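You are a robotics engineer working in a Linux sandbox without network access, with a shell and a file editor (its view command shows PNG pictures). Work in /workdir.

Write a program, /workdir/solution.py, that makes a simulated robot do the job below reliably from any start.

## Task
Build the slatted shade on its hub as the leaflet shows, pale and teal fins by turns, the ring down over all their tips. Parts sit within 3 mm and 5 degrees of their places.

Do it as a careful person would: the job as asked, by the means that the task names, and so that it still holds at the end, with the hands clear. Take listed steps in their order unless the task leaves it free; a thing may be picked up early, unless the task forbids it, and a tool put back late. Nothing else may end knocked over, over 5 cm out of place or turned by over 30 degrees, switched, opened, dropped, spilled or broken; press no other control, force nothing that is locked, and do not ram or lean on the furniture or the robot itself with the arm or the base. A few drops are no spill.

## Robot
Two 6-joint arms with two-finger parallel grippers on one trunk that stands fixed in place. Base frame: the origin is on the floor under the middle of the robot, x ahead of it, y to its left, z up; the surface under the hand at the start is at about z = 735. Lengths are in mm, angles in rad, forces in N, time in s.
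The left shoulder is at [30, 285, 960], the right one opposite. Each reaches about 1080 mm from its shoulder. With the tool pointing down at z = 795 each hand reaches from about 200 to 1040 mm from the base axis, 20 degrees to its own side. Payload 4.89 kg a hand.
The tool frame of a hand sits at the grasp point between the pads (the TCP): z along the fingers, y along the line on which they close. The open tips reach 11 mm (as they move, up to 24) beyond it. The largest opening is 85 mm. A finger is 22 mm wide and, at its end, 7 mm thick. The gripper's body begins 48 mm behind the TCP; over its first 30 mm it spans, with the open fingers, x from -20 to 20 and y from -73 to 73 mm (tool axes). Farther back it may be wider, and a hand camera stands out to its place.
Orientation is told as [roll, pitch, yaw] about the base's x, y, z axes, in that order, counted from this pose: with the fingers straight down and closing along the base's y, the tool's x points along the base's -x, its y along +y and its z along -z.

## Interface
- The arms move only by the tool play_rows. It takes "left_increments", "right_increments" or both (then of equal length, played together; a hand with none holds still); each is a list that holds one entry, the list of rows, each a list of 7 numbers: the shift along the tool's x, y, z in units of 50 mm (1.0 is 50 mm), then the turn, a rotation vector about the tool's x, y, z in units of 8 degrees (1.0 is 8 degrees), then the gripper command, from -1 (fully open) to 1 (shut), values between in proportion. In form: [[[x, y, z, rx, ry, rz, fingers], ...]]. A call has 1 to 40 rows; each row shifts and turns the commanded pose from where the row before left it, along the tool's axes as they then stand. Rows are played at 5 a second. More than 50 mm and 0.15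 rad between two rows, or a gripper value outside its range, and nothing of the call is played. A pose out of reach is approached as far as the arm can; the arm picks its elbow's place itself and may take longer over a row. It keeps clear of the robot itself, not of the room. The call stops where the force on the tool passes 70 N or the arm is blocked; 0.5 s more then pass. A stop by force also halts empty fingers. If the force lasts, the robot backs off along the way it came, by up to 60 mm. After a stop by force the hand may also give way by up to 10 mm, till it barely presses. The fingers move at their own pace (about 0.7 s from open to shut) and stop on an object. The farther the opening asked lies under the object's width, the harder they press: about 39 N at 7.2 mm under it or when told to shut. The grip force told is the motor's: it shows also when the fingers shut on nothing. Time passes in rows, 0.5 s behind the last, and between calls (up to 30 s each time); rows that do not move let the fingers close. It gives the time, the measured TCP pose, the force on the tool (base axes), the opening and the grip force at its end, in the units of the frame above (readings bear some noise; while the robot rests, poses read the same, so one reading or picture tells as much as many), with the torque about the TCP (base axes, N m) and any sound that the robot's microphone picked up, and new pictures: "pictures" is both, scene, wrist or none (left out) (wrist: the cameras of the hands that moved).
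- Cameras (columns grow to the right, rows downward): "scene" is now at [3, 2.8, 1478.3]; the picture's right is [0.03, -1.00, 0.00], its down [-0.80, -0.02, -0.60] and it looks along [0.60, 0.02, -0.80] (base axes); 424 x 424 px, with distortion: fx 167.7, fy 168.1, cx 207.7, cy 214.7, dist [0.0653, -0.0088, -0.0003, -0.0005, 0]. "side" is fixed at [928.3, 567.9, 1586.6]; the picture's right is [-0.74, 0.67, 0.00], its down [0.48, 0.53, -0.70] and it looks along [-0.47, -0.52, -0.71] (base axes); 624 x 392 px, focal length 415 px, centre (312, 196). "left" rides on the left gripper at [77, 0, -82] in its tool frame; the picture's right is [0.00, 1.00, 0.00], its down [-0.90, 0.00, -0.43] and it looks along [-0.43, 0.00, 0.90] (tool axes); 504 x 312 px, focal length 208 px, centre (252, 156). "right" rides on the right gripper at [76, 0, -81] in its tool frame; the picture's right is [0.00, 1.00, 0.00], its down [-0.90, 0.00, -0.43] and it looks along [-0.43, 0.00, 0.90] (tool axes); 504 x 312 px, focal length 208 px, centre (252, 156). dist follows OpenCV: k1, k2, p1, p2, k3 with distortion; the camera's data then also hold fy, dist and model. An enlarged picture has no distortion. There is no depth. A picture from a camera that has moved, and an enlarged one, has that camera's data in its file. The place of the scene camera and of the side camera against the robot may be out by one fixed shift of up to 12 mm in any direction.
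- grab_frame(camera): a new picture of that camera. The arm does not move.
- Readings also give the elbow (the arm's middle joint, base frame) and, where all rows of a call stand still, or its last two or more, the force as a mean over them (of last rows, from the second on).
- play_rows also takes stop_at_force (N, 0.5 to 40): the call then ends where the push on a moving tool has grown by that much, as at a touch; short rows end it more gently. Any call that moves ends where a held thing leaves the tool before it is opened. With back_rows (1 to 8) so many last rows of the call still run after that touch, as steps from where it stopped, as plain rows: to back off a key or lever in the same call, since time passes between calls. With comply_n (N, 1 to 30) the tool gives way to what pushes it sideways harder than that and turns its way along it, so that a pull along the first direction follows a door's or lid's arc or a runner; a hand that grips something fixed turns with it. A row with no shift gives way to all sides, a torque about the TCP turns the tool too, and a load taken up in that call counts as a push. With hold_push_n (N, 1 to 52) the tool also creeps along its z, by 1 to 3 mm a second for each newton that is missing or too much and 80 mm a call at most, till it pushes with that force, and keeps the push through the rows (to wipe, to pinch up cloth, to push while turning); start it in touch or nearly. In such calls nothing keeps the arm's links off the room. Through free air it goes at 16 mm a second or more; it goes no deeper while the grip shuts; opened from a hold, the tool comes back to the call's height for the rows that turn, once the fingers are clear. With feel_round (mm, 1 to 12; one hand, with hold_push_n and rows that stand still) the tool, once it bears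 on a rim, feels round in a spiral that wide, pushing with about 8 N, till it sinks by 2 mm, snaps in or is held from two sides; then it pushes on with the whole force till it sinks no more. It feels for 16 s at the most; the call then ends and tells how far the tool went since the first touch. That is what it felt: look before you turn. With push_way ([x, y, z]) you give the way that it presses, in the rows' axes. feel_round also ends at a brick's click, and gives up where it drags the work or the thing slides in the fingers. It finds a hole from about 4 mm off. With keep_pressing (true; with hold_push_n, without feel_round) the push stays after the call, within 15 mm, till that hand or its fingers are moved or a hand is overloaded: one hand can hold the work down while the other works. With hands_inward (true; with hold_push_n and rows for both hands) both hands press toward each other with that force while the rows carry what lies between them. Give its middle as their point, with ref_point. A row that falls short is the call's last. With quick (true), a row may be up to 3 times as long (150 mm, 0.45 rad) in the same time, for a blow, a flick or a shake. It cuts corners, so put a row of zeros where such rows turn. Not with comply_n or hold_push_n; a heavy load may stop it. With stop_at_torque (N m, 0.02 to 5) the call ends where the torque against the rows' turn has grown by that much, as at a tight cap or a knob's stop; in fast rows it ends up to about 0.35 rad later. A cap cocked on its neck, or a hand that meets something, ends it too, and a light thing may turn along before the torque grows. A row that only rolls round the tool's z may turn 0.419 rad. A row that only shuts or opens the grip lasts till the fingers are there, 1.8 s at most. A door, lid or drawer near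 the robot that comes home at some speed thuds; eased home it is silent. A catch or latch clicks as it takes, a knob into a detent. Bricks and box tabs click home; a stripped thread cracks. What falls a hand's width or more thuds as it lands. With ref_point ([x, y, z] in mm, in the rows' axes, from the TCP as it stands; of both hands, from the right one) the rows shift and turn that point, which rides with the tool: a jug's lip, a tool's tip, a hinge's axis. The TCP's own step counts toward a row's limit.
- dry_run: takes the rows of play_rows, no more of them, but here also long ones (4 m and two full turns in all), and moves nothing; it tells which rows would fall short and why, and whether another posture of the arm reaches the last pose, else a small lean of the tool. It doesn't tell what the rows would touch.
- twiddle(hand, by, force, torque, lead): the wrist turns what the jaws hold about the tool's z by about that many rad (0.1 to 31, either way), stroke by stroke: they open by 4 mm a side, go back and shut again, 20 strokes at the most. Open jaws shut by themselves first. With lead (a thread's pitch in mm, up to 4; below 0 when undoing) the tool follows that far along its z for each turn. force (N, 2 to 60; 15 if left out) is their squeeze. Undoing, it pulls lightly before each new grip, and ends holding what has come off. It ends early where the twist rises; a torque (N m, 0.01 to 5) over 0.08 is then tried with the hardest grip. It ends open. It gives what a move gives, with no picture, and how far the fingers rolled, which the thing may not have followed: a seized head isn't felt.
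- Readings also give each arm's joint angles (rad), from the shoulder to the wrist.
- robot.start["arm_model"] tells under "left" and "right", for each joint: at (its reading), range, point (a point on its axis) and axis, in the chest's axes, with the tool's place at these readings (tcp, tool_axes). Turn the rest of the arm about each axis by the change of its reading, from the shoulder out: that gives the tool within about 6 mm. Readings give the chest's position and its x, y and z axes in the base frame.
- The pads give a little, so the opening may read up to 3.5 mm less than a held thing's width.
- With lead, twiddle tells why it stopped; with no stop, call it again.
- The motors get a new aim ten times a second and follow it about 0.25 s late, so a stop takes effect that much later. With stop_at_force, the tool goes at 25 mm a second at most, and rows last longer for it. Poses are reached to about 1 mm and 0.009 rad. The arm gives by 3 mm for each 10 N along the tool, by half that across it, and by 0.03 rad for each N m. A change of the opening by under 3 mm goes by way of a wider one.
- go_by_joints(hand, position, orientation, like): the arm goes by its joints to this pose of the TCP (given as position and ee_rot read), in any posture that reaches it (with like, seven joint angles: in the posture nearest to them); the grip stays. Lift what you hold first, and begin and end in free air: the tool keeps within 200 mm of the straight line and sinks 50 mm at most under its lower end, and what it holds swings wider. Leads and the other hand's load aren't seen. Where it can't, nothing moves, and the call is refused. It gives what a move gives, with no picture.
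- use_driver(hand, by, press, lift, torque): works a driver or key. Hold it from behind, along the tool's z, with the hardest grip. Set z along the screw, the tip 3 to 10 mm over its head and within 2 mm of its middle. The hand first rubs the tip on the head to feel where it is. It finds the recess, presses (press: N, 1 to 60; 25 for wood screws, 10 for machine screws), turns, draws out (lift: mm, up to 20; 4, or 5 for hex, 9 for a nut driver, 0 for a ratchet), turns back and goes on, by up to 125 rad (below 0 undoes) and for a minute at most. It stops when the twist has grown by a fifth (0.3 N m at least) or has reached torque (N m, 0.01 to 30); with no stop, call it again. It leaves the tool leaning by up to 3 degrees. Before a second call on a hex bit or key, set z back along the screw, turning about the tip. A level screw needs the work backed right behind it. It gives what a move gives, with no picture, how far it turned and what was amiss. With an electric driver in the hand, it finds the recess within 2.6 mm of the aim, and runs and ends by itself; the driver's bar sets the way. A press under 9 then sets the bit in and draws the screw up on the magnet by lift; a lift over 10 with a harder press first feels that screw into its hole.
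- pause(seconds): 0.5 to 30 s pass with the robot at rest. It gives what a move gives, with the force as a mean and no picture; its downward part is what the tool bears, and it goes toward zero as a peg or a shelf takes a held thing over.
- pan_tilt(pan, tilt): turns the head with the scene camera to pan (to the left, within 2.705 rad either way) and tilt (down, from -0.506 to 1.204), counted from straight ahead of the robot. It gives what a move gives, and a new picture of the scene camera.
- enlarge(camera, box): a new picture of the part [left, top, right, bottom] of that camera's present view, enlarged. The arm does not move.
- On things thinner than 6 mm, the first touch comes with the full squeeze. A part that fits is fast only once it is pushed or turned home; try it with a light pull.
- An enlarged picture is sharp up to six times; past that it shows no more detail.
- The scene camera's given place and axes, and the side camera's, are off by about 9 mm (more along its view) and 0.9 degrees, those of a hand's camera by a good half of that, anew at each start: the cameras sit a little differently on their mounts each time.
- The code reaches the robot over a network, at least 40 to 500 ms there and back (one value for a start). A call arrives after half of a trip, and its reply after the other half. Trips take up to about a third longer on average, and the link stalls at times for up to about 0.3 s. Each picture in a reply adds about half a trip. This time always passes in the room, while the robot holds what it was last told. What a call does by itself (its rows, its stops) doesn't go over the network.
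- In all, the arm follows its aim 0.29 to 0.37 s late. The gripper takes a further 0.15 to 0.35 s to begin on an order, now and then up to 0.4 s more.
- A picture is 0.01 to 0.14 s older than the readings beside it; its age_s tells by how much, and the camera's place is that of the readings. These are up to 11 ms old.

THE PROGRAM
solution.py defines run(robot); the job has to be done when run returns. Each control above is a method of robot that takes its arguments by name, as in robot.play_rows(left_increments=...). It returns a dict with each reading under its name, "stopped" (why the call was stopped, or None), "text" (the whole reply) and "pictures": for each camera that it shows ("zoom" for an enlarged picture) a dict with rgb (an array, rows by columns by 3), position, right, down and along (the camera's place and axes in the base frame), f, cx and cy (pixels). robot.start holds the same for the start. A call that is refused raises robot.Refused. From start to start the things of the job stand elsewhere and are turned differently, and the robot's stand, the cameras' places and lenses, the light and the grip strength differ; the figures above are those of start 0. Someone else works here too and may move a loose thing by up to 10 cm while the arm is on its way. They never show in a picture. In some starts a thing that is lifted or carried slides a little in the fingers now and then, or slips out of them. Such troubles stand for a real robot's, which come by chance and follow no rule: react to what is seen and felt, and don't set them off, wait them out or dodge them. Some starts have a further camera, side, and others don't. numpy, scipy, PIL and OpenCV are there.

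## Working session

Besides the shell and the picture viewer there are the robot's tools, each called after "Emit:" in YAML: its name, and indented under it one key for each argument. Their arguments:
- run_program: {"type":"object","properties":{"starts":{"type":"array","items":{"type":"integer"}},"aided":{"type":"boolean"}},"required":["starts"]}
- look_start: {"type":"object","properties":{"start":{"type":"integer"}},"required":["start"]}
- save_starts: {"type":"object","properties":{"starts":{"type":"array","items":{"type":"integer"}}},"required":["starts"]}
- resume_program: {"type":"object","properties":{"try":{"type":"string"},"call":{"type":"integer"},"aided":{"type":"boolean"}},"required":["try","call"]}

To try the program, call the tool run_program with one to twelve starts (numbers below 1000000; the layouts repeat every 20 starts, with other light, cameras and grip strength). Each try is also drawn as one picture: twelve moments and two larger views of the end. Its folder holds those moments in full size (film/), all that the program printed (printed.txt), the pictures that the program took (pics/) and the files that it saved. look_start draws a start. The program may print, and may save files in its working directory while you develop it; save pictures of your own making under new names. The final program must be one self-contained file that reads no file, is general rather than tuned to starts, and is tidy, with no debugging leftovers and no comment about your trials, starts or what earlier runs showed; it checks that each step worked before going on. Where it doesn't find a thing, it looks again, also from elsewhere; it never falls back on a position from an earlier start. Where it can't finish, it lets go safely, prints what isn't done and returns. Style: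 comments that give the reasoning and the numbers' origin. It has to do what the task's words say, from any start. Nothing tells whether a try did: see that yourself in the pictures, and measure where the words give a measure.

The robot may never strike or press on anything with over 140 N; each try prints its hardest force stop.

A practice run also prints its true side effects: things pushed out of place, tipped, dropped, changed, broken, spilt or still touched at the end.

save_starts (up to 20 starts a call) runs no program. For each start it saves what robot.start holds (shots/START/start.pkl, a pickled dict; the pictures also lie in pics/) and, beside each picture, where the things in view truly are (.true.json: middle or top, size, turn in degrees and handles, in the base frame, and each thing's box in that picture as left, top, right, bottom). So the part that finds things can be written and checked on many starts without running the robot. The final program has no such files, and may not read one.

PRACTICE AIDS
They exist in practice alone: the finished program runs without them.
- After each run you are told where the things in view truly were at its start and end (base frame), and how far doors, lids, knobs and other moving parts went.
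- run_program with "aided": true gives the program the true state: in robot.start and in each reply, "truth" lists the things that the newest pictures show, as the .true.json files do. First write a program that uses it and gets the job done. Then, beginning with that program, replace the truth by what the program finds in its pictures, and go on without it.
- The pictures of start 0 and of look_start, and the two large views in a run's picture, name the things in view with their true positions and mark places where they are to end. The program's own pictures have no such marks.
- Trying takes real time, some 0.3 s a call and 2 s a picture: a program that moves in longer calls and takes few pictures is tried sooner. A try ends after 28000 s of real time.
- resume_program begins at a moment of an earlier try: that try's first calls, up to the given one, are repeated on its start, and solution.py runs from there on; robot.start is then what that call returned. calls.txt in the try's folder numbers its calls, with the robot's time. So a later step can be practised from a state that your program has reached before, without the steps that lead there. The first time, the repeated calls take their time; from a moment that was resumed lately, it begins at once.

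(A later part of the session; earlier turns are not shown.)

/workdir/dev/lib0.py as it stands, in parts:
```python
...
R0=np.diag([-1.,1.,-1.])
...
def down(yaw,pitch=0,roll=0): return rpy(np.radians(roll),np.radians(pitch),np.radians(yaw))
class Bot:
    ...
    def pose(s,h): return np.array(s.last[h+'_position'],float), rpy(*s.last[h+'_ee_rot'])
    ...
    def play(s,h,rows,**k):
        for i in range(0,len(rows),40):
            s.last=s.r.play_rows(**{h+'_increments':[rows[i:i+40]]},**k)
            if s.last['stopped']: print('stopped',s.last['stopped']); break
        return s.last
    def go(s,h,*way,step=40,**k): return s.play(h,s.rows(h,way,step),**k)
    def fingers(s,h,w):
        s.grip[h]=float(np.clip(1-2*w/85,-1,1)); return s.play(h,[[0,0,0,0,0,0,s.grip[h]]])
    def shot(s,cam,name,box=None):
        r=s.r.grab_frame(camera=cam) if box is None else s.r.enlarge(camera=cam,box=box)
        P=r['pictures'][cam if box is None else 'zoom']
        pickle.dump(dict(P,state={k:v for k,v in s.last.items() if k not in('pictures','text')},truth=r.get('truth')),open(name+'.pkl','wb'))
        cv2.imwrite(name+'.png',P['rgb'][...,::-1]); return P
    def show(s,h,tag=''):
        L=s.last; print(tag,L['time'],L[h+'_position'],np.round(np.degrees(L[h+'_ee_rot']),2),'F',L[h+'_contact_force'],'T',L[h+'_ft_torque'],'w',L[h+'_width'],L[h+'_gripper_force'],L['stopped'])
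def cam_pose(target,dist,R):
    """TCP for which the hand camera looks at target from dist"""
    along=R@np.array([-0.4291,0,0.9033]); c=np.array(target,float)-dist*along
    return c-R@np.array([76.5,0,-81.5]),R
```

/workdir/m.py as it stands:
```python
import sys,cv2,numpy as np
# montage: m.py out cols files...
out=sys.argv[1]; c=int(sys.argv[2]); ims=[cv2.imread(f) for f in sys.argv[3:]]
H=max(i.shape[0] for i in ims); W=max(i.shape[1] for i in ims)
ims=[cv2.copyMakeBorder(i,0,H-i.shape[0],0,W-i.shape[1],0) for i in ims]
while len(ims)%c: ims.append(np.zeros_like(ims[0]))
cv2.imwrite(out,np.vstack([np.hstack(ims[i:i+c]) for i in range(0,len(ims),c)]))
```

View /workdir/pics/a.png

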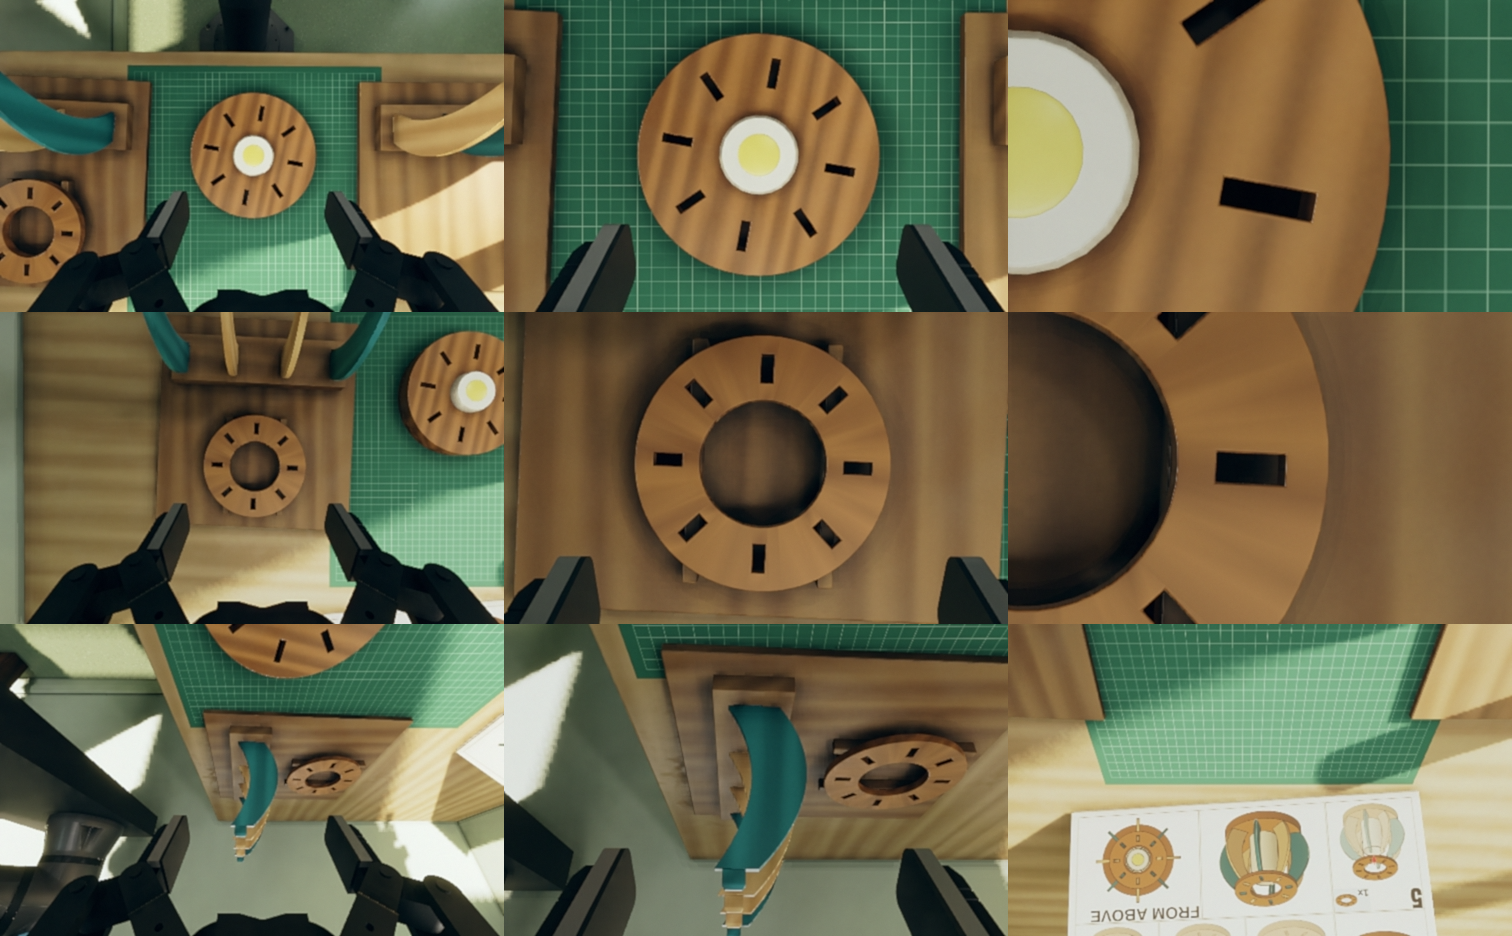

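```bash
cd /workdir; cat > dev/ex2.py <<'E'
def run(robot):
    b=Bot(robot)
    b.go('left',([500,330,1080],down(0)))
    R=down(0,-25)
    b.go('right',([700,0,1050],down(0)),cam_pose([884,11,868],330,R))
    b.shot('right','leaf')
    for i,(x,y) in enumerate([(120,150),(250,150),(120,60),(250,60)]):
        b.shot('right','leafz%d'%i,[x,y,x+140,y+87])
    b.go('right',([600,-100,1050],down(0)))
    b.fingers('right',30)
    Y=-3
    b.go('right',([455,-161,950],down(Y)))
    b.shot('right','pre')
    b.go('right',([455,-161,870],down(Y))); b.show('right')
    b.go('right',([455,-161,870],down(Y))); b.show('right')
    b.shot('right','pre2')
    b.fingers('right',0); b.show('right')
    b.go('right',([455,-161,900],down(Y)),step=5); b.show('right')
    b.shot('right','held')
    b.go('right',([455,-161,1040],down(Y)),([500,-60,1040],down(0))); b.show('right')
    # side view by the left camera
    R=down(-90,-64.6)
    print(R@np.array([-0.4291,0,0.9033]))
    p=cam_pose([508,-60,991],300,R); print(p)
    b.go('left',([500,300,1080],down(-90)),p); b.show('left')
    b.shot('left','fin'); b.shot('left','finz',[152,94,352,218])
    b.shot('left','finz1',[210,85,294,137]); b.shot('left','finz2',[210,130,294,182]); b.shot('left','finz3',[210,175,294,227])
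    b.shot('side','side'); 
E
cat dev/lib0.py dev/ex2.py > solution.py
```

```text
(no output)
```

Emit:
run_program:
  starts: [0]
  aided: true

```text
start 0: the program ran to its end; ended at 29 s after 25 calls; force stops 0; side effects: sl fin5 is still touched; picture: runs/004_start0/film.png
truly, at the start (base frame, mm): slotted oak hub middle [493.0, 23.0, 750.0], turned -10.0 degrees; pale fin middle [463.0, 401.0, 821.0], turned 0.0 degrees; teal fin middle [463.0, 337.0, 821.0], turned 0.0 degrees; pale fin middle [463.0, 209.0, 821.0], turned 0.0 degrees; teal fin middle [463.0, 273.0, 821.0], turned 0.0 degrees; pale fin middle [457.0, -289.0, 821.0], turned -3.0 degrees; teal fin middle [463.0, -161.0, 821.0], turned -3.0 degrees; pale fin middle [460.0, -225.0, 821.0], turned -3.0 degrees; teal fin middle [454.0, -353.0, 821.0], turned -3.0 degrees; linen liner middle [620.0, 417.0, 796.0], turned 163.0 degrees; slotted oak ring middle [591.0, -263.0, 760.0], turned -93.0 degrees; liner board middle [536.0, 305.0, 747.0], turned -90.0 degrees; ring board middle [531.0, -261.0, 747.0], turned -93.0 degrees; slatted shade leaflet middle [884.0, 11.0, 868.0], turned -85.0 degrees
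truly, at the end (base frame, mm): slotted oak hub middle [493.0, 23.0, 750.0], turned -10.0 degrees; pale fin middle [463.0, 401.0, 821.0], turned 0.0 degrees; teal fin middle [463.0, 337.0, 821.0], turned 0.0 degrees; pale fin middle [463.0, 209.0, 821.0], turned 0.0 degrees; teal fin middle [463.0, 273.0, 821.0], turned 0.0 degrees; pale fin middle [457.0, -289.0, 821.0], turned -3.0 degrees; teal fin middle [509.0, -58.0, 991.0], turned 0.0 degrees; pale fin middle [460.0, -225.0, 821.0], turned -3.0 degrees; teal fin middle [454.0, -353.0, 821.0], turned -3.0 degrees; linen liner middle [620.0, 417.0, 796.0], turned 163.0 degrees; slotted oak ring middle [591.0, -263.0, 760.0], turned -93.0 degrees; liner board middle [536.0, 305.0, 747.0], turned -90.0 degrees; ring board middle [531.0, -261.0, 747.0], turned -93.0 degrees; slatted shade leaflet middle [884.0, 11.0, 868.0], turned -85.0 degrees
 13.7 [455.4, -161.2, 869.8] [-0.11  0.29 -3.44] F [0.9, 0.0, 0.2] T [-0.03, -0.03, -0.03] w 30.4 0.0 None
 14.8 [455.1, -160.1, 870.1] [ 0.   -0.17 -2.81] F [-0.3, -0.3, 0.5] T [-0.01, 0.04, -0.03] w 30.4 0.0 None
 16.8 [455.0, -160.3, 870.1] [ 0.   -0.17 -2.81] F [0.4, 0.4, -1.2] T [-0.02, -0.02, -0.01] w 5.8 37.5 None
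 18.8 [453.7, -162.3, 900.2] [ 0.    0.11 -2.81] F [0.0, -0.6, -0.6] T [0.01, -0.01, -0.01] w 5.8 37.6 None
 21.5 [501.5, -58.1, 1040.3] [ 0.11 -0.11  0.  ] F [1.0, 0.4, -0.2] T [0.01, 0.0, -0.02] w 5.8 37.2 None
[ 1.24106281e-16 -1.00003884e+00  1.64068165e-04]
(array([ 508.        ,  133.57628666, 1025.09771608]), array([[-5.55111512e-17,  1.00000000e+00,  1.11022302e-16],
       [ 4.28935133e-01,  1.66533454e-16, -9.03335293e-01],
       [-9.03335293e-01,  0.00000000e+00, -4.28935133e-01]]))
 26.8 [508.6, 133.3, 1028.0] [ -0.4  -64.52 -89.61] F [0.3, 0.4, -0.3] T [0.01, 0.02, 0.0] w 85.2 0.0 None
```

```bash
cd /workdir/runs/004_start0; python3 - <<'E'
import cv2
for i in range(4):
    cv2.imwrite(f'lr{i}.png',cv2.imread(f'leafz{i}.png')[::-1,::-1])
E
python3 /workdir/m.py /workdir/pics/a.png 3 lr1.png lr0.png pre.png lr3.png lr2.png held.png finz.png finz1.png finz3.png
```

```text
(no output)
```

View /workdir/pics/a.png

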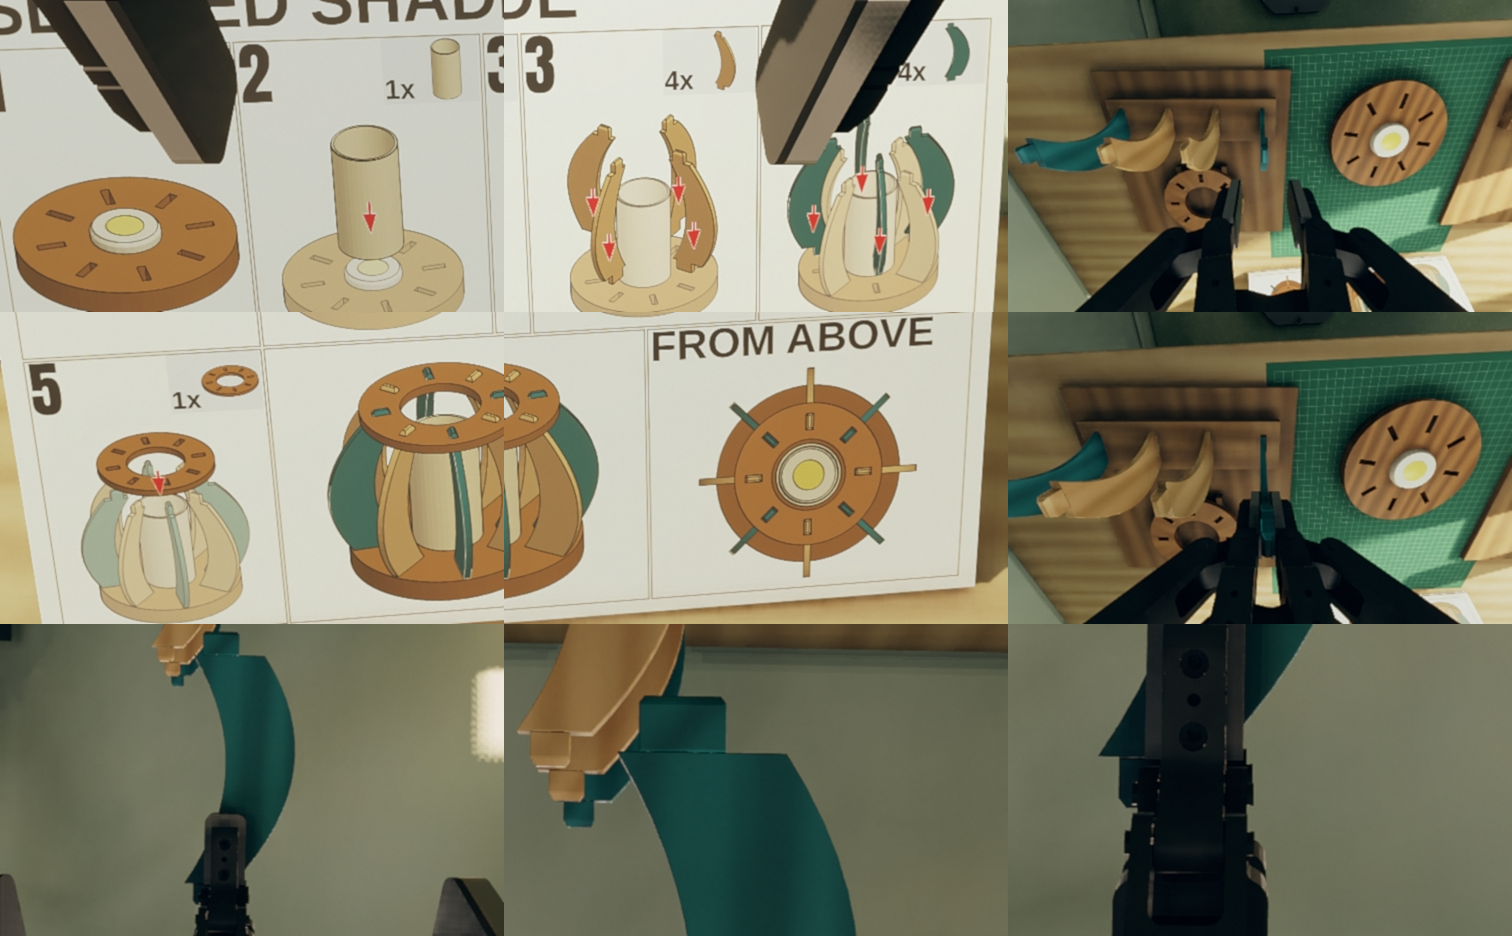

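```bash
cd /workdir; cat > dev/ex3.py <<'E'
def run(robot):
    b=Bot(robot)
    h='right'
    b.go(h,([520,-30,960],down(0)))
    p0,Q0=b.pose(h); cum=np.zeros(3); cr=np.zeros(3)
    def mv(d,n=1,r=(0,0,0),**k):
        nonlocal cum,cr
        d=np.array(d,float); cum+=d; cr+=r
        b.play(h,[[*(R0.T@d/50/n),*(R0.T@np.array(r)/8/n),-1]]*n,**k)
        p,Q=b.pose(h); print(d,r,n,'t',b.last['time'],'err',np.round(p-p0-cum,1),np.round(np.degrees(Rot.from_matrix(Q@Q0.T).as_rotvec())-cr,2),b.last[h+'_joint angles'])
    mv([0,0,0]);mv([0,0,0],5)
    for d in [.3,.3,.3,.3,.3,-.3,-.3,-.3,-.3,-.3,2,-2]: mv([0,d,0])
    for d in [.5,.5,.5,-.5,-.5,-.5]: mv([d,0,0])
    for d in [-2,-2,-2,-10,-10,10,10]: mv([0,0,d],2)
    for d in [.2,.2,.2,-.2,-.2,-.2]: mv([0,0,0],r=(d,0,0))
    mv([0,0,-10],5,stop_at_force=3); print(b.last['text'])
    mv([0,0,10],5,comply_n=3)
E
cat dev/lib0.py dev/ex3.py > solution.py
```

```text
(no output)
```

Emit:
run_program:
  starts: [0]

```text
start 0: the program ran to its end; ended at 43 s after 36 calls; force stops 0; side effects: none; picture: runs/005_start0/film.png
truly, at the start (base frame, mm): slotted oak hub middle [493.0, 23.0, 750.0], turned -10.0 degrees; pale fin middle [463.0, 401.0, 821.0], turned 0.0 degrees; teal fin middle [463.0, 337.0, 821.0], turned 0.0 degrees; pale fin middle [463.0, 209.0, 821.0], turned 0.0 degrees; teal fin middle [463.0, 273.0, 821.0], turned 0.0 degrees; pale fin middle [457.0, -289.0, 821.0], turned -3.0 degrees; teal fin middle [463.0, -161.0, 821.0], turned -3.0 degrees; pale fin middle [460.0, -225.0, 821.0], turned -3.0 degrees; teal fin middle [454.0, -353.0, 821.0], turned -3.0 degrees; linen liner middle [620.0, 417.0, 796.0], turned 163.0 degrees; slotted oak ring middle [591.0,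 -263.0, 760.0], turned -93.0 degrees; liner board middle [536.0, 305.0, 747.0], turned -90.0 degrees; ring board middle [531.0, -261.0, 747.0], turned -93.0 degrees; slatted shade leaflet middle [884.0, 11.0, 868.0], turned -85.0 degrees
truly, at the end (base frame, mm): slotted oak hub middle [493.0, 23.0, 750.0], turned -10.0 degrees; pale fin middle [463.0, 401.0, 821.0], turned 0.0 degrees; teal fin middle [463.0, 337.0, 821.0], turned 0.0 degrees; pale fin middle [463.0, 209.0, 821.0], turned 0.0 degrees; teal fin middle [463.0, 273.0, 821.0], turned 0.0 degrees; pale fin middle [457.0, -289.0, 821.0], turned -3.0 degrees; teal fin middle [463.0, -161.0, 821.0], turned -3.0 degrees; pale fin middle [460.0, -225.0, 821.0], turned -3.0 degrees; teal fin middle [454.0, -353.0, 821.0], turned -3.0 degrees; linen liner middle [620.0, 417.0, 796.0], turned 163.0 degrees; slotted oak ring middle [591.0, -263.0, 760.0], turned -93.0 degrees; liner board middle [536.0, 305.0, 747.0], turned -90.0 degrees; ring board middle [531.0, -261.0, 747.0], turned -93.0 degrees; slatted shade leaflet middle [884.0, 11.0, 868.0], turned -85.0 degrees
8] [0.11 0.11 0.  ] [0.478, 0.316, 0.0, 1.686, 2.002, 1.571, 0.478]
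[ 0.  0. -2.] (0, 0, 0) 2 t 26.6 err [ 0.8 -0.8  1.1] [0.11 0.11 0.  ] [0.478, 0.316, 0.0, 1.691, 2.007, 1.571, 0.478]
[ 0.  0. -2.] (0, 0, 0) 2 t 27.8 err [ 0.6 -0.8  1.1] [0.11 0.11 0.  ] [0.478, 0.318, 0.0, 1.695, 2.012, 1.571, 0.478]
[  0.   0. -10.] (0, 0, 0) 2 t 29.1 err [ 1.  -0.5  1.1] [0.11 0.11 0.  ] [0.478, 0.328, 0.0, 1.707, 2.037, 1.571, 0.478]
[  0.   0. -10.] (0, 0, 0) 2 t 30.3 err [ 0.4 -0.5  1.2] [0.11 0.11 0.  ] [0.48, 0.339, 0.0, 1.723, 2.061, 1.571, 0.48]
[ 0.  0. 10.] (0, 0, 0) 2 t 31.5 err [ 1.3 -0.6  0.4] [0.11 0.11 0.  ] [0.478, 0.33, 0.0, 1.709, 2.039, 1.571, 0.478]
[ 0.  0. 10.] (0, 0, 0) 2 t 32.8 err [ 0.8 -0.6  0.5] [0.11 0.11 0.  ] [0.48, 0.319, 0.0, 1.695, 2.014, 1.571, 0.48]
[0. 0. 0.] (0.2, 0, 0) 1 t 33.8 err [ 1.  -0.6  0.4] [-0.09  0.11  0.  ] [0.48, 0.319, 0.0, 1.695, 2.014, 1.571, 0.48]
[0. 0. 0.] (0.2, 0, 0) 1 t 34.9 err [ 1.  -0.6  0.5] [0.23 0.11 0.  ] [0.476, 0.316, 0.0, 1.7, 2.019, 1.562, 0.476]
[0. 0. 0.] (0.2, 0, 0) 1 t 35.9 err [ 1.  -0.6  0.5] [0.03 0.11 0.  ] [0.476, 0.316, 0.0, 1.7, 2.019, 1.562, 0.476]
[0. 0. 0.] (-0.2, 0, 0) 1 t 37.0 err [ 1.  -0.7  0.5] [0.23 0.11 0.  ] [0.476, 0.316, 0.0, 1.7, 2.019, 1.562, 0.476]
[0. 0. 0.] (-0.2, 0, 0) 1 t 38.0 err [ 1.  -0.7  0.5] [0.43 0.11 0.  ] [0.476, 0.316, 0.0, 1.7, 2.019, 1.562, 0.476]
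[0. 0. 0.] (-0.2, 0, 0) 1 t 39.1 err [ 0.9 -0.6  0.5] [0.11 0.11 0.  ] [0.48, 0.319, 0.0, 1.695, 2.014, 1.571, 0.48]
[  0.   0. -10.] (0, 0, 0) 5 t 40.9 err [ 1.2 -0.5  0.4] [0.11 0.11 0.  ] [0.48, 0.33, 0.0, 1.707, 2.037, 1.571, 0.48]
time: 40.9
left_position: [531.4, 179.1, 1002.0]
left_ee_rot: [0.0, 0.0, 0.0]
left_contact_force: [-0.5, 0.0, -0.2]
left_ft_torque: [0.0, 0.01, -0.02]
left_width: 85.2
left_gripper_force: 0.0
left_joint angles: [0.216, 0.106, 0.0, 1.826, 1.932, 1.571, 0.216]
left_elbow: [102.2, 404.4, 1379.6]
right_position: [519.8, -30.2, 943.5]
right_ee_rot: [0.0, 0.0, 0.0]
right_contact_force: [-0.2, -0.3, 0.0]
right_ft_torque: [0.03, -0.02, 0.01]
right_width: 85.3
right_gripper_force: 0.0
right_joint angles: [0.48, 0.33, 0.0, 1.707, 2.037, 1.571, 0.48]
right_elbow: [179.1, -350.4, 1360.7]
right joints allow a turn about the tool's z of: [2.443, -3.491]
chest position: [-0.0, -0.1, 960.0]
chest axes: [[1.0, 0.0, 0.0], [0.0, 1.0, 0.0], [0.0, 0.0, 1.0]]
head pan, tilt: [0.031, 0.925]
[ 0.  0. 10.] (0, 0, 0) 5 t 42.8 err [ 0.4 -0.2  0.9] [0.11 0.11 0.  ] [0.48, 0.318, 0.0, 1.695, 2.012, 1.571, 0.48]
```

```bash
cd /workdir; cat $(ls -d runs/* | tail -1)/printed.txt | head -36
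```

```text
[0. 0. 0.] (0, 0, 0) 1 t 3.4 err [ 0.1 -0.1  0.2] [0.11 0.11 0.  ] [0.48, 0.312, 0.0, 1.688, 2.0, 1.571, 0.48]
[0. 0. 0.] (0, 0, 0) 5 t 5.3 err [ 0.1 -0.1  0.2] [0.11 0.11 0.  ] [0.48, 0.312, 0.0, 1.688, 2.0, 1.571, 0.48]
[0.  0.3 0. ] (0, 0, 0) 1 t 6.3 err [ 1.  -0.5  0. ] [0.11 0.11 0.  ] [0.48, 0.314, 0.0, 1.686, 2.0, 1.571, 0.48]
[0.  0.3 0. ] (0, 0, 0) 1 t 7.3 err [ 1.  -0.8  0. ] [0.11 0.11 0.  ] [0.48, 0.314, 0.0, 1.686, 2.0, 1.571, 0.48]
[0.  0.3 0. ] (0, 0, 0) 1 t 8.4 err [ 1.2 -1.   1. ] [0.11 0.11 0.  ] [0.48, 0.314, 0.0, 1.684, 1.997, 1.571, 0.48]
[0.  0.3 0. ] (0, 0, 0) 1 t 9.4 err [ 1.2 -0.3  0.9] [0.11 0.11 0.  ] [0.482, 0.314, 0.0, 1.682, 1.997, 1.571, 0.482]
[0.  0.3 0. ] (0, 0, 0) 1 t 10.5 err [ 1.1 -0.6  0.9] [0.11 0.11 0.  ] [0.482, 0.314, 0.0, 1.682, 1.997, 1.571, 0.482]
[ 0.  -0.3  0. ] (0, 0, 0) 1 t 11.5 err [ 1.1 -0.3  0.9] [0.11 0.11 0.  ] [0.482, 0.314, 0.0, 1.682, 1.997, 1.571, 0.482]
[ 0.  -0.3  0. ] (0, 0, 0) 1 t 12.6 err [ 1.2 -1.   0.8] [0.11 0.11 0.  ] [0.48, 0.314, 0.0, 1.684, 1.998, 1.571, 0.48]
[ 0.  -0.3  0. ] (0, 0, 0) 1 t 13.6 err [ 1.2 -0.7  0.9] [0.11 0.11 0.  ] [0.48, 0.314, 0.0, 1.684, 1.997, 1.571, 0.48]
[ 0.  -0.3  0. ] (0, 0, 0) 1 t 14.7 err [ 1.2 -0.4  0.9] [0.11 0.11 0.  ] [0.48, 0.314, 0.0, 1.684, 1.997, 1.571, 0.48]
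[ 0.  -0.3  0. ] (0, 0, 0) 1 t 15.7 err [ 1.2 -0.1  0.9] [0.11 0.11 0.  ] [0.48, 0.314, 0.0, 1.684, 1.997, 1.571, 0.48]
[0. 2. 0.] (0, 0, 0) 1 t 16.7 err [ 1.2 -0.1  0.9] [0.11 0.11 0.  ] [0.483, 0.316, 0.0, 1.679, 1.997, 1.571, 0.483]
[ 0. -2.  0.] (0, 0, 0) 1 t 17.8 err [ 1.2 -0.1  0.9] [0.11 0.11 0.  ] [0.48, 0.314, 0.0, 1.684, 1.998, 1.571, 0.48]
[0.5 0.  0. ] (0, 0, 0) 1 t 18.8 err [ 0.8 -0.1  0.9] [0.11 0.11 0.  ] [0.48, 0.314, 0.0, 1.684, 1.997, 1.571, 0.48]
[0.5 0.  0. ] (0, 0, 0) 1 t 19.9 err [ 1.2 -0.1  0.8] [0.11 0.11 0.  ] [0.478, 0.316, 0.0, 1.681, 1.997, 1.571, 0.478]
[0.5 0.  0. ] (0, 0, 0) 1 t 20.9 err [ 0.6 -0.1  0.8] [0.11 0.11 0.  ] [0.478, 0.316, 0.0, 1.682, 1.997, 1.571, 0.478]
[-0.5  0.   0. ] (0, 0, 0) 1 t 22.0 err [ 1.1 -0.1  0.8] [0.11 0.11 0.  ] [0.478, 0.316, 0.0, 1.682, 1.997, 1.571, 0.478]
[-0.5  0.   0. ] (0, 0, 0) 1 t 23.0 err [ 0.5 -0.3  0.8] [0.11 0.11 0.  ] [0.48, 0.314, 0.0, 1.684, 1.998, 1.571, 0.48]
[-0.5  0.   0. ] (0, 0, 0) 1 t 24.1 err [ 1.  -0.3  0.9] [0.11 0.11 0.  ] [0.48, 0.314, 0.0, 1.684, 1.998, 1.571, 0.48]
[ 0.  0. -2.] (0, 0, 0) 2 t 25.3 err [ 1.8 -0.8  0.8] [0.11 0.11 0.  ] [0.478, 0.316, 0.0, 1.686, 2.002, 1.571, 0.478]
[ 0.  0. -2.] (0, 0, 0) 2 t 26.6 err [ 0.8 -0.8  1.1] [0.11 0.11 0.  ] [0.478, 0.316, 0.0, 1.691, 2.007, 1.571, 0.478]
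[ 0.  0. -2.] (0, 0, 0) 2 t 27.8 err [ 0.6 -0.8  1.1] [0.11 0.11 0.  ] [0.478, 0.318, 0.0, 1.695, 2.012, 1.571, 0.478]
[  0.   0. -10.] (0, 0, 0) 2 t 29.1 err [ 1.  -0.5  1.1] [0.11 0.11 0.  ] [0.478, 0.328, 0.0, 1.707, 2.037, 1.571, 0.478]
[  0.   0. -10.] (0, 0, 0) 2 t 30.3 err [ 0.4 -0.5  1.2] [0.11 0.11 0.  ] [0.48, 0.339, 0.0, 1.723, 2.061, 1.571, 0.48]
[ 0.  0. 10.] (0, 0, 0) 2 t 31.5 err [ 1.3 -0.6  0.4] [0.11 0.11 0.  ] [0.478, 0.33, 0.0, 1.709, 2.039, 1.571, 0.478]
[ 0.  0. 10.] (0, 0, 0) 2 t 32.8 err [ 0.8 -0.6  0.5] [0.11 0.11 0.  ] [0.48, 0.319, 0.0, 1.695, 2.014, 1.571, 0.48]
[0. 0. 0.] (0.2, 0, 0) 1 t 33.8 err [ 1.  -0.6  0.4] [-0.09  0.11  0.  ] [0.48, 0.319, 0.0, 1.695, 2.014, 1.571, 0.48]
[0. 0. 0.] (0.2, 0, 0) 1 t 34.9 err [ 1.  -0.6  0.5] [0.23 0.11 0.  ] [0.476, 0.316, 0.0, 1.7, 2.019, 1.562, 0.476]
[0. 0. 0.] (0.2, 0, 0) 1 t 35.9 err [ 1.  -0.6  0.5] [0.03 0.11 0.  ] [0.476, 0.316, 0.0, 1.7, 2.019, 1.562, 0.476]
[0. 0. 0.] (-0.2, 0, 0) 1 t 37.0 err [ 1.  -0.7  0.5] [0.23 0.11 0.  ] [0.476, 0.316, 0.0, 1.7, 2.019, 1.562, 0.476]
[0. 0. 0.] (-0.2, 0, 0) 1 t 38.0 err [ 1.  -0.7  0.5] [0.43 0.11 0.  ] [0.476, 0.316, 0.0, 1.7, 2.019, 1.562, 0.476]
[0. 0. 0.] (-0.2, 0, 0) 1 t 39.1 err [ 0.9 -0.6  0.5] [0.11 0.11 0.  ] [0.48, 0.319, 0.0, 1.695, 2.014, 1.571, 0.48]
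[  0.   0. -10.] (0, 0, 0) 5 t 40.9 err [ 1.2 -0.5  0.4] [0.11 0.11 0.  ] [0.48, 0.33, 0.0, 1.707, 2.037, 1.571, 0.48]
time: 40.9
left_position: [531.4, 179.1, 1002.0]
```

```bash
cd /workdir; cat > dev/ex4.py <<'E'
def run(robot):
    b=Bot(robot)
    h='right'
    b.go('left',([450,380,1080],down(0)))
    b.go(h,([520,-30,960],down(30)))
    p0,Q0=b.pose(h); cum=np.zeros(3); cr=np.zeros(3); Rc=down(30)
    out=[]
    def mv(d,n=1,r=(0,0,0),**k):
        nonlocal cum,cr
        d=np.array(d,float); cum+=d; cr+=r
        b.play(h,[[*(Rc.T@d/50/n),*(Rc.T@np.array(r)/8/n),-1]]*n,**k)
        p,Q=b.pose(h); out.append(f"{np.round(cum,2)} {np.round(cr,2)} -> {p} {np.round(np.degrees(b.last[h+'_ee_rot']),2)}")
    mv([0,0,0])
    for d in [.25]*10+[-.25]*10: mv([0,d,0])
    for d in [.1]*8+[-.1]*8: mv([0,0,0],r=(0,0,d))
    open('q.txt','w').write('\n'.join(out))
    for h,views in (('right',[(0,25,260),(90,10,240),(-90,10,240),(0,-10,250),(160,10,250),(45,0,170)]),('left',[(0,25,260),(90,10,240),(-90,10,240),(0,-10,250),(-160,10,250),(-45,0,170)])):
        for i,(y,p,d) in enumerate(views):
            R=down(y,p); t,_=cam_pose([493,23,755],d,R)
            pp,_=b.pose(h)
            up=lambda q:[q[0],q[1],max(q[2],950)]
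            if i: b.go(h,(up(pp),None),([493,23,960],down(0)),(up(t),R),(t,R))
            else: b.go(h,(up(t),R),(t,R))
            b.play(h,[[0,0,0,0,0,0,-1]])
            w=208*95/d
            b.shot(h,f'cal_{h}{i}',[int(252-w*1.615),int(156-w),int(252+w*1.615),int(156+w)])
        pp,_=b.pose(h)
        b.go(h,(up(pp),None),([493,23,960],down(0)),([450,380 if h=='left' else -380,1080],down(0)))
E
cat dev/lib0.py dev/ex4.py > solution.py
```

```text
(no output)
```

Emit:
run_program:
  starts: [0]

```text
start 0: the program ran to its end; ended at 137 s after 77 calls; force stops 0; side effects: none; picture: runs/006_start0/film.png
truly, at the start (base frame, mm): slotted oak hub middle [493.0, 23.0, 750.0], turned -10.0 degrees; pale fin middle [463.0, 401.0, 821.0], turned 0.0 degrees; teal fin middle [463.0, 337.0, 821.0], turned 0.0 degrees; pale fin middle [463.0, 209.0, 821.0], turned 0.0 degrees; teal fin middle [463.0, 273.0, 821.0], turned 0.0 degrees; pale fin middle [457.0, -289.0, 821.0], turned -3.0 degrees; teal fin middle [463.0, -161.0, 821.0], turned -3.0 degrees; pale fin middle [460.0, -225.0, 821.0], turned -3.0 degrees; teal fin middle [454.0, -353.0, 821.0], turned -3.0 degrees; linen liner middle [620.0, 417.0, 796.0], turned 163.0 degrees; slotted oak ring middle [591.0, -263.0, 760.0], turned -93.0 degrees; liner board middle [536.0, 305.0, 747.0], turned -90.0 degrees; ring board middle [531.0, -261.0, 747.0], turned -93.0 degrees; slatted shade leaflet middle [884.0, 11.0, 868.0], turned -85.0 degrees
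truly, at the end (base frame, mm): slotted oak hub middle [493.0, 23.0, 750.0], turned -10.0 degrees; pale fin middle [463.0, 401.0, 821.0], turned 0.0 degrees; teal fin middle [463.0, 337.0, 821.0], turned 0.0 degrees; pale fin middle [463.0, 209.0, 821.0], turned 0.0 degrees; teal fin middle [463.0, 273.0, 821.0], turned 0.0 degrees; pale fin middle [457.0, -289.0, 821.0], turned -3.0 degrees; teal fin middle [463.0, -161.0, 821.0], turned -3.0 degrees; pale fin middle [460.0, -225.0, 821.0], turned -3.0 degrees; teal fin middle [454.0, -353.0, 821.0], turned -3.0 degrees; linen liner middle [620.0, 417.0, 796.0], turned 163.0 degrees; slotted oak ring middle [591.0, -263.0, 760.0], turned -93.0 degrees; liner board middle [536.0, 305.0, 747.0], turned -90.0 degrees; ring board middle [531.0, -261.0, 747.0], turned -93.0 degrees
```

```bash
cd /workdir; cd $(ls -d runs/* | tail -1); cat q.txt; python3 /workdir/m.py /workdir/pics/a.png 4 cal_*.png
```

```text
[0. 0. 0.] [0. 0. 0.] -> [521.1 -31.  960.8] [ 0.11 -0.23 29.91]
[0.   0.25 0.  ] [0. 0. 0.] -> [521.1 -31.  960.8] [ 0.11 -0.23 29.91]
[0.  0.5 0. ] [0. 0. 0.] -> [521.1 -31.  960.8] [ 0.11 -0.23 29.91]
[0.   0.75 0.  ] [0. 0. 0.] -> [520.1 -30.  960.6] [ 0.11 -0.23 29.91]
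[0. 1. 0.] [0. 0. 0.] -> [520.2 -30.1 960.6] [ 0.11 -0.23 29.91]
[0.   1.25 0.  ] [0. 0. 0.] -> [521.4 -29.  960.6] [ 0.11 -0.23 29.91]
[0.  1.5 0. ] [0. 0. 0.] -> [520.2 -28.9 960.5] [ 0.11 -0.23 29.91]
[0.   1.75 0.  ] [0. 0. 0.] -> [520.3 -28.9 960.5] [ 0.11 -0.23 29.91]
[0. 2. 0.] [0. 0. 0.] -> [520.3 -28.9 960.5] [ 0.11 -0.23 29.91]
[0.   2.25 0.  ] [0. 0. 0.] -> [520.3 -28.9 960.5] [ 0.11 -0.23 29.91]
[0.  2.5 0. ] [0. 0. 0.] -> [519.9 -28.1 960.6] [ 0.11 -0.23 29.91]
[0.   2.25 0.  ] [0. 0. 0.] -> [519.9 -28.1 960.6] [ 0.11 -0.23 29.91]
[0. 2. 0.] [0. 0. 0.] -> [519.9 -28.1 960.6] [ 0.11 -0.23 29.91]
[0.   1.75 0.  ] [0. 0. 0.] -> [520.1 -29.  960.4] [ 0.11 -0.23 29.91]
[0.  1.5 0. ] [0. 0. 0.] -> [520.1 -29.1 960.5] [ 0.11 -0.23 29.91]
[0.   1.25 0.  ] [0. 0. 0.] -> [520.1 -29.1 960.5] [ 0.11 -0.23 29.91]
[0. 1. 0.] [0. 0. 0.] -> [520.1 -29.1 960.5] [ 0.11 -0.23 29.91]
[0.   0.75 0.  ] [0. 0. 0.] -> [520.1 -29.1 960.5] [ 0.11 -0.23 29.91]
[0.  0.5 0. ] [0. 0. 0.] -> [520.1 -29.1 960.5] [ 0.11 -0.23 29.91]
[0.   0.25 0.  ] [0. 0. 0.] -> [520.2 -30.  960.5] [ 0.11 -0.23 29.91]
[0. 0. 0.] [0. 0. 0.] -> [520.2 -30.  960.5] [ 0.11 -0.23 29.91]
[0. 0. 0.] [0.  0.  0.1] -> [520.2 -30.  960.5] [ 0.11 -0.23 29.91]
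[0. 0. 0.] [0.  0.  0.2] -> [520.2 -29.9 960.5] [ 0.11 -0.23 29.91]
[0. 0. 0.] [0.  0.  0.3] -> [520.1 -29.9 960.4] [ 0.11 -0.17 30.42]
[0. 0. 0.] [0.  0.  0.4] -> [519.1 -30.1 960.5] [ 0.11 -0.17 30.42]
[0. 0. 0.] [0.  0.  0.5] -> [519.1 -30.1 960.4] [ 0.11 -0.17 30.42]
[0. 0. 0.] [0.  0.  0.6] -> [519.1 -30.1 960.4] [ 0.11 -0.17 30.42]
[0. 0. 0.] [0.  0.  0.7] -> [519.7 -30.8 959.5] [ 0.11 -0.17 30.42]
[0. 0. 0.] [0.  0.  0.8] -> [519.6 -30.8 959.5] [ 0.11 -0.17 30.88]
[0. 0. 0.] [0.  0.  0.7] -> [519.6 -30.8 959.5] [ 0.11 -0.17 30.88]
[0. 0. 0.] [0.  0.  0.6] -> [519.6 -30.8 959.5] [ 0.11 -0.17 30.88]
[0. 0. 0.] [0.  0.  0.5] -> [519.6 -30.8 959.5] [ 0.11 -0.23 30.42]
[0. 0. 0.] [0.  0.  0.4] -> [519.7 -30.5 959.6] [ 0.11 -0.23 30.42]
[0. 0. 0.] [0.  0.  0.3] -> [519.6 -30.8 959.5] [ 0.11 -0.23 30.42]
[0. 0. 0.] [0.  0.  0.2] -> [519.6 -30.8 959.5] [ 0.11 -0.23 30.42]
[0. 0. 0.] [0.  0.  0.1] -> [519.6 -30.8 959.5] [ 0.11 -0.23 30.42]
[0. 0. 0.] [0. 0. 0.] -> [519.6 -30.8 959.5] [ 0.11 -0.17 29.91]
```

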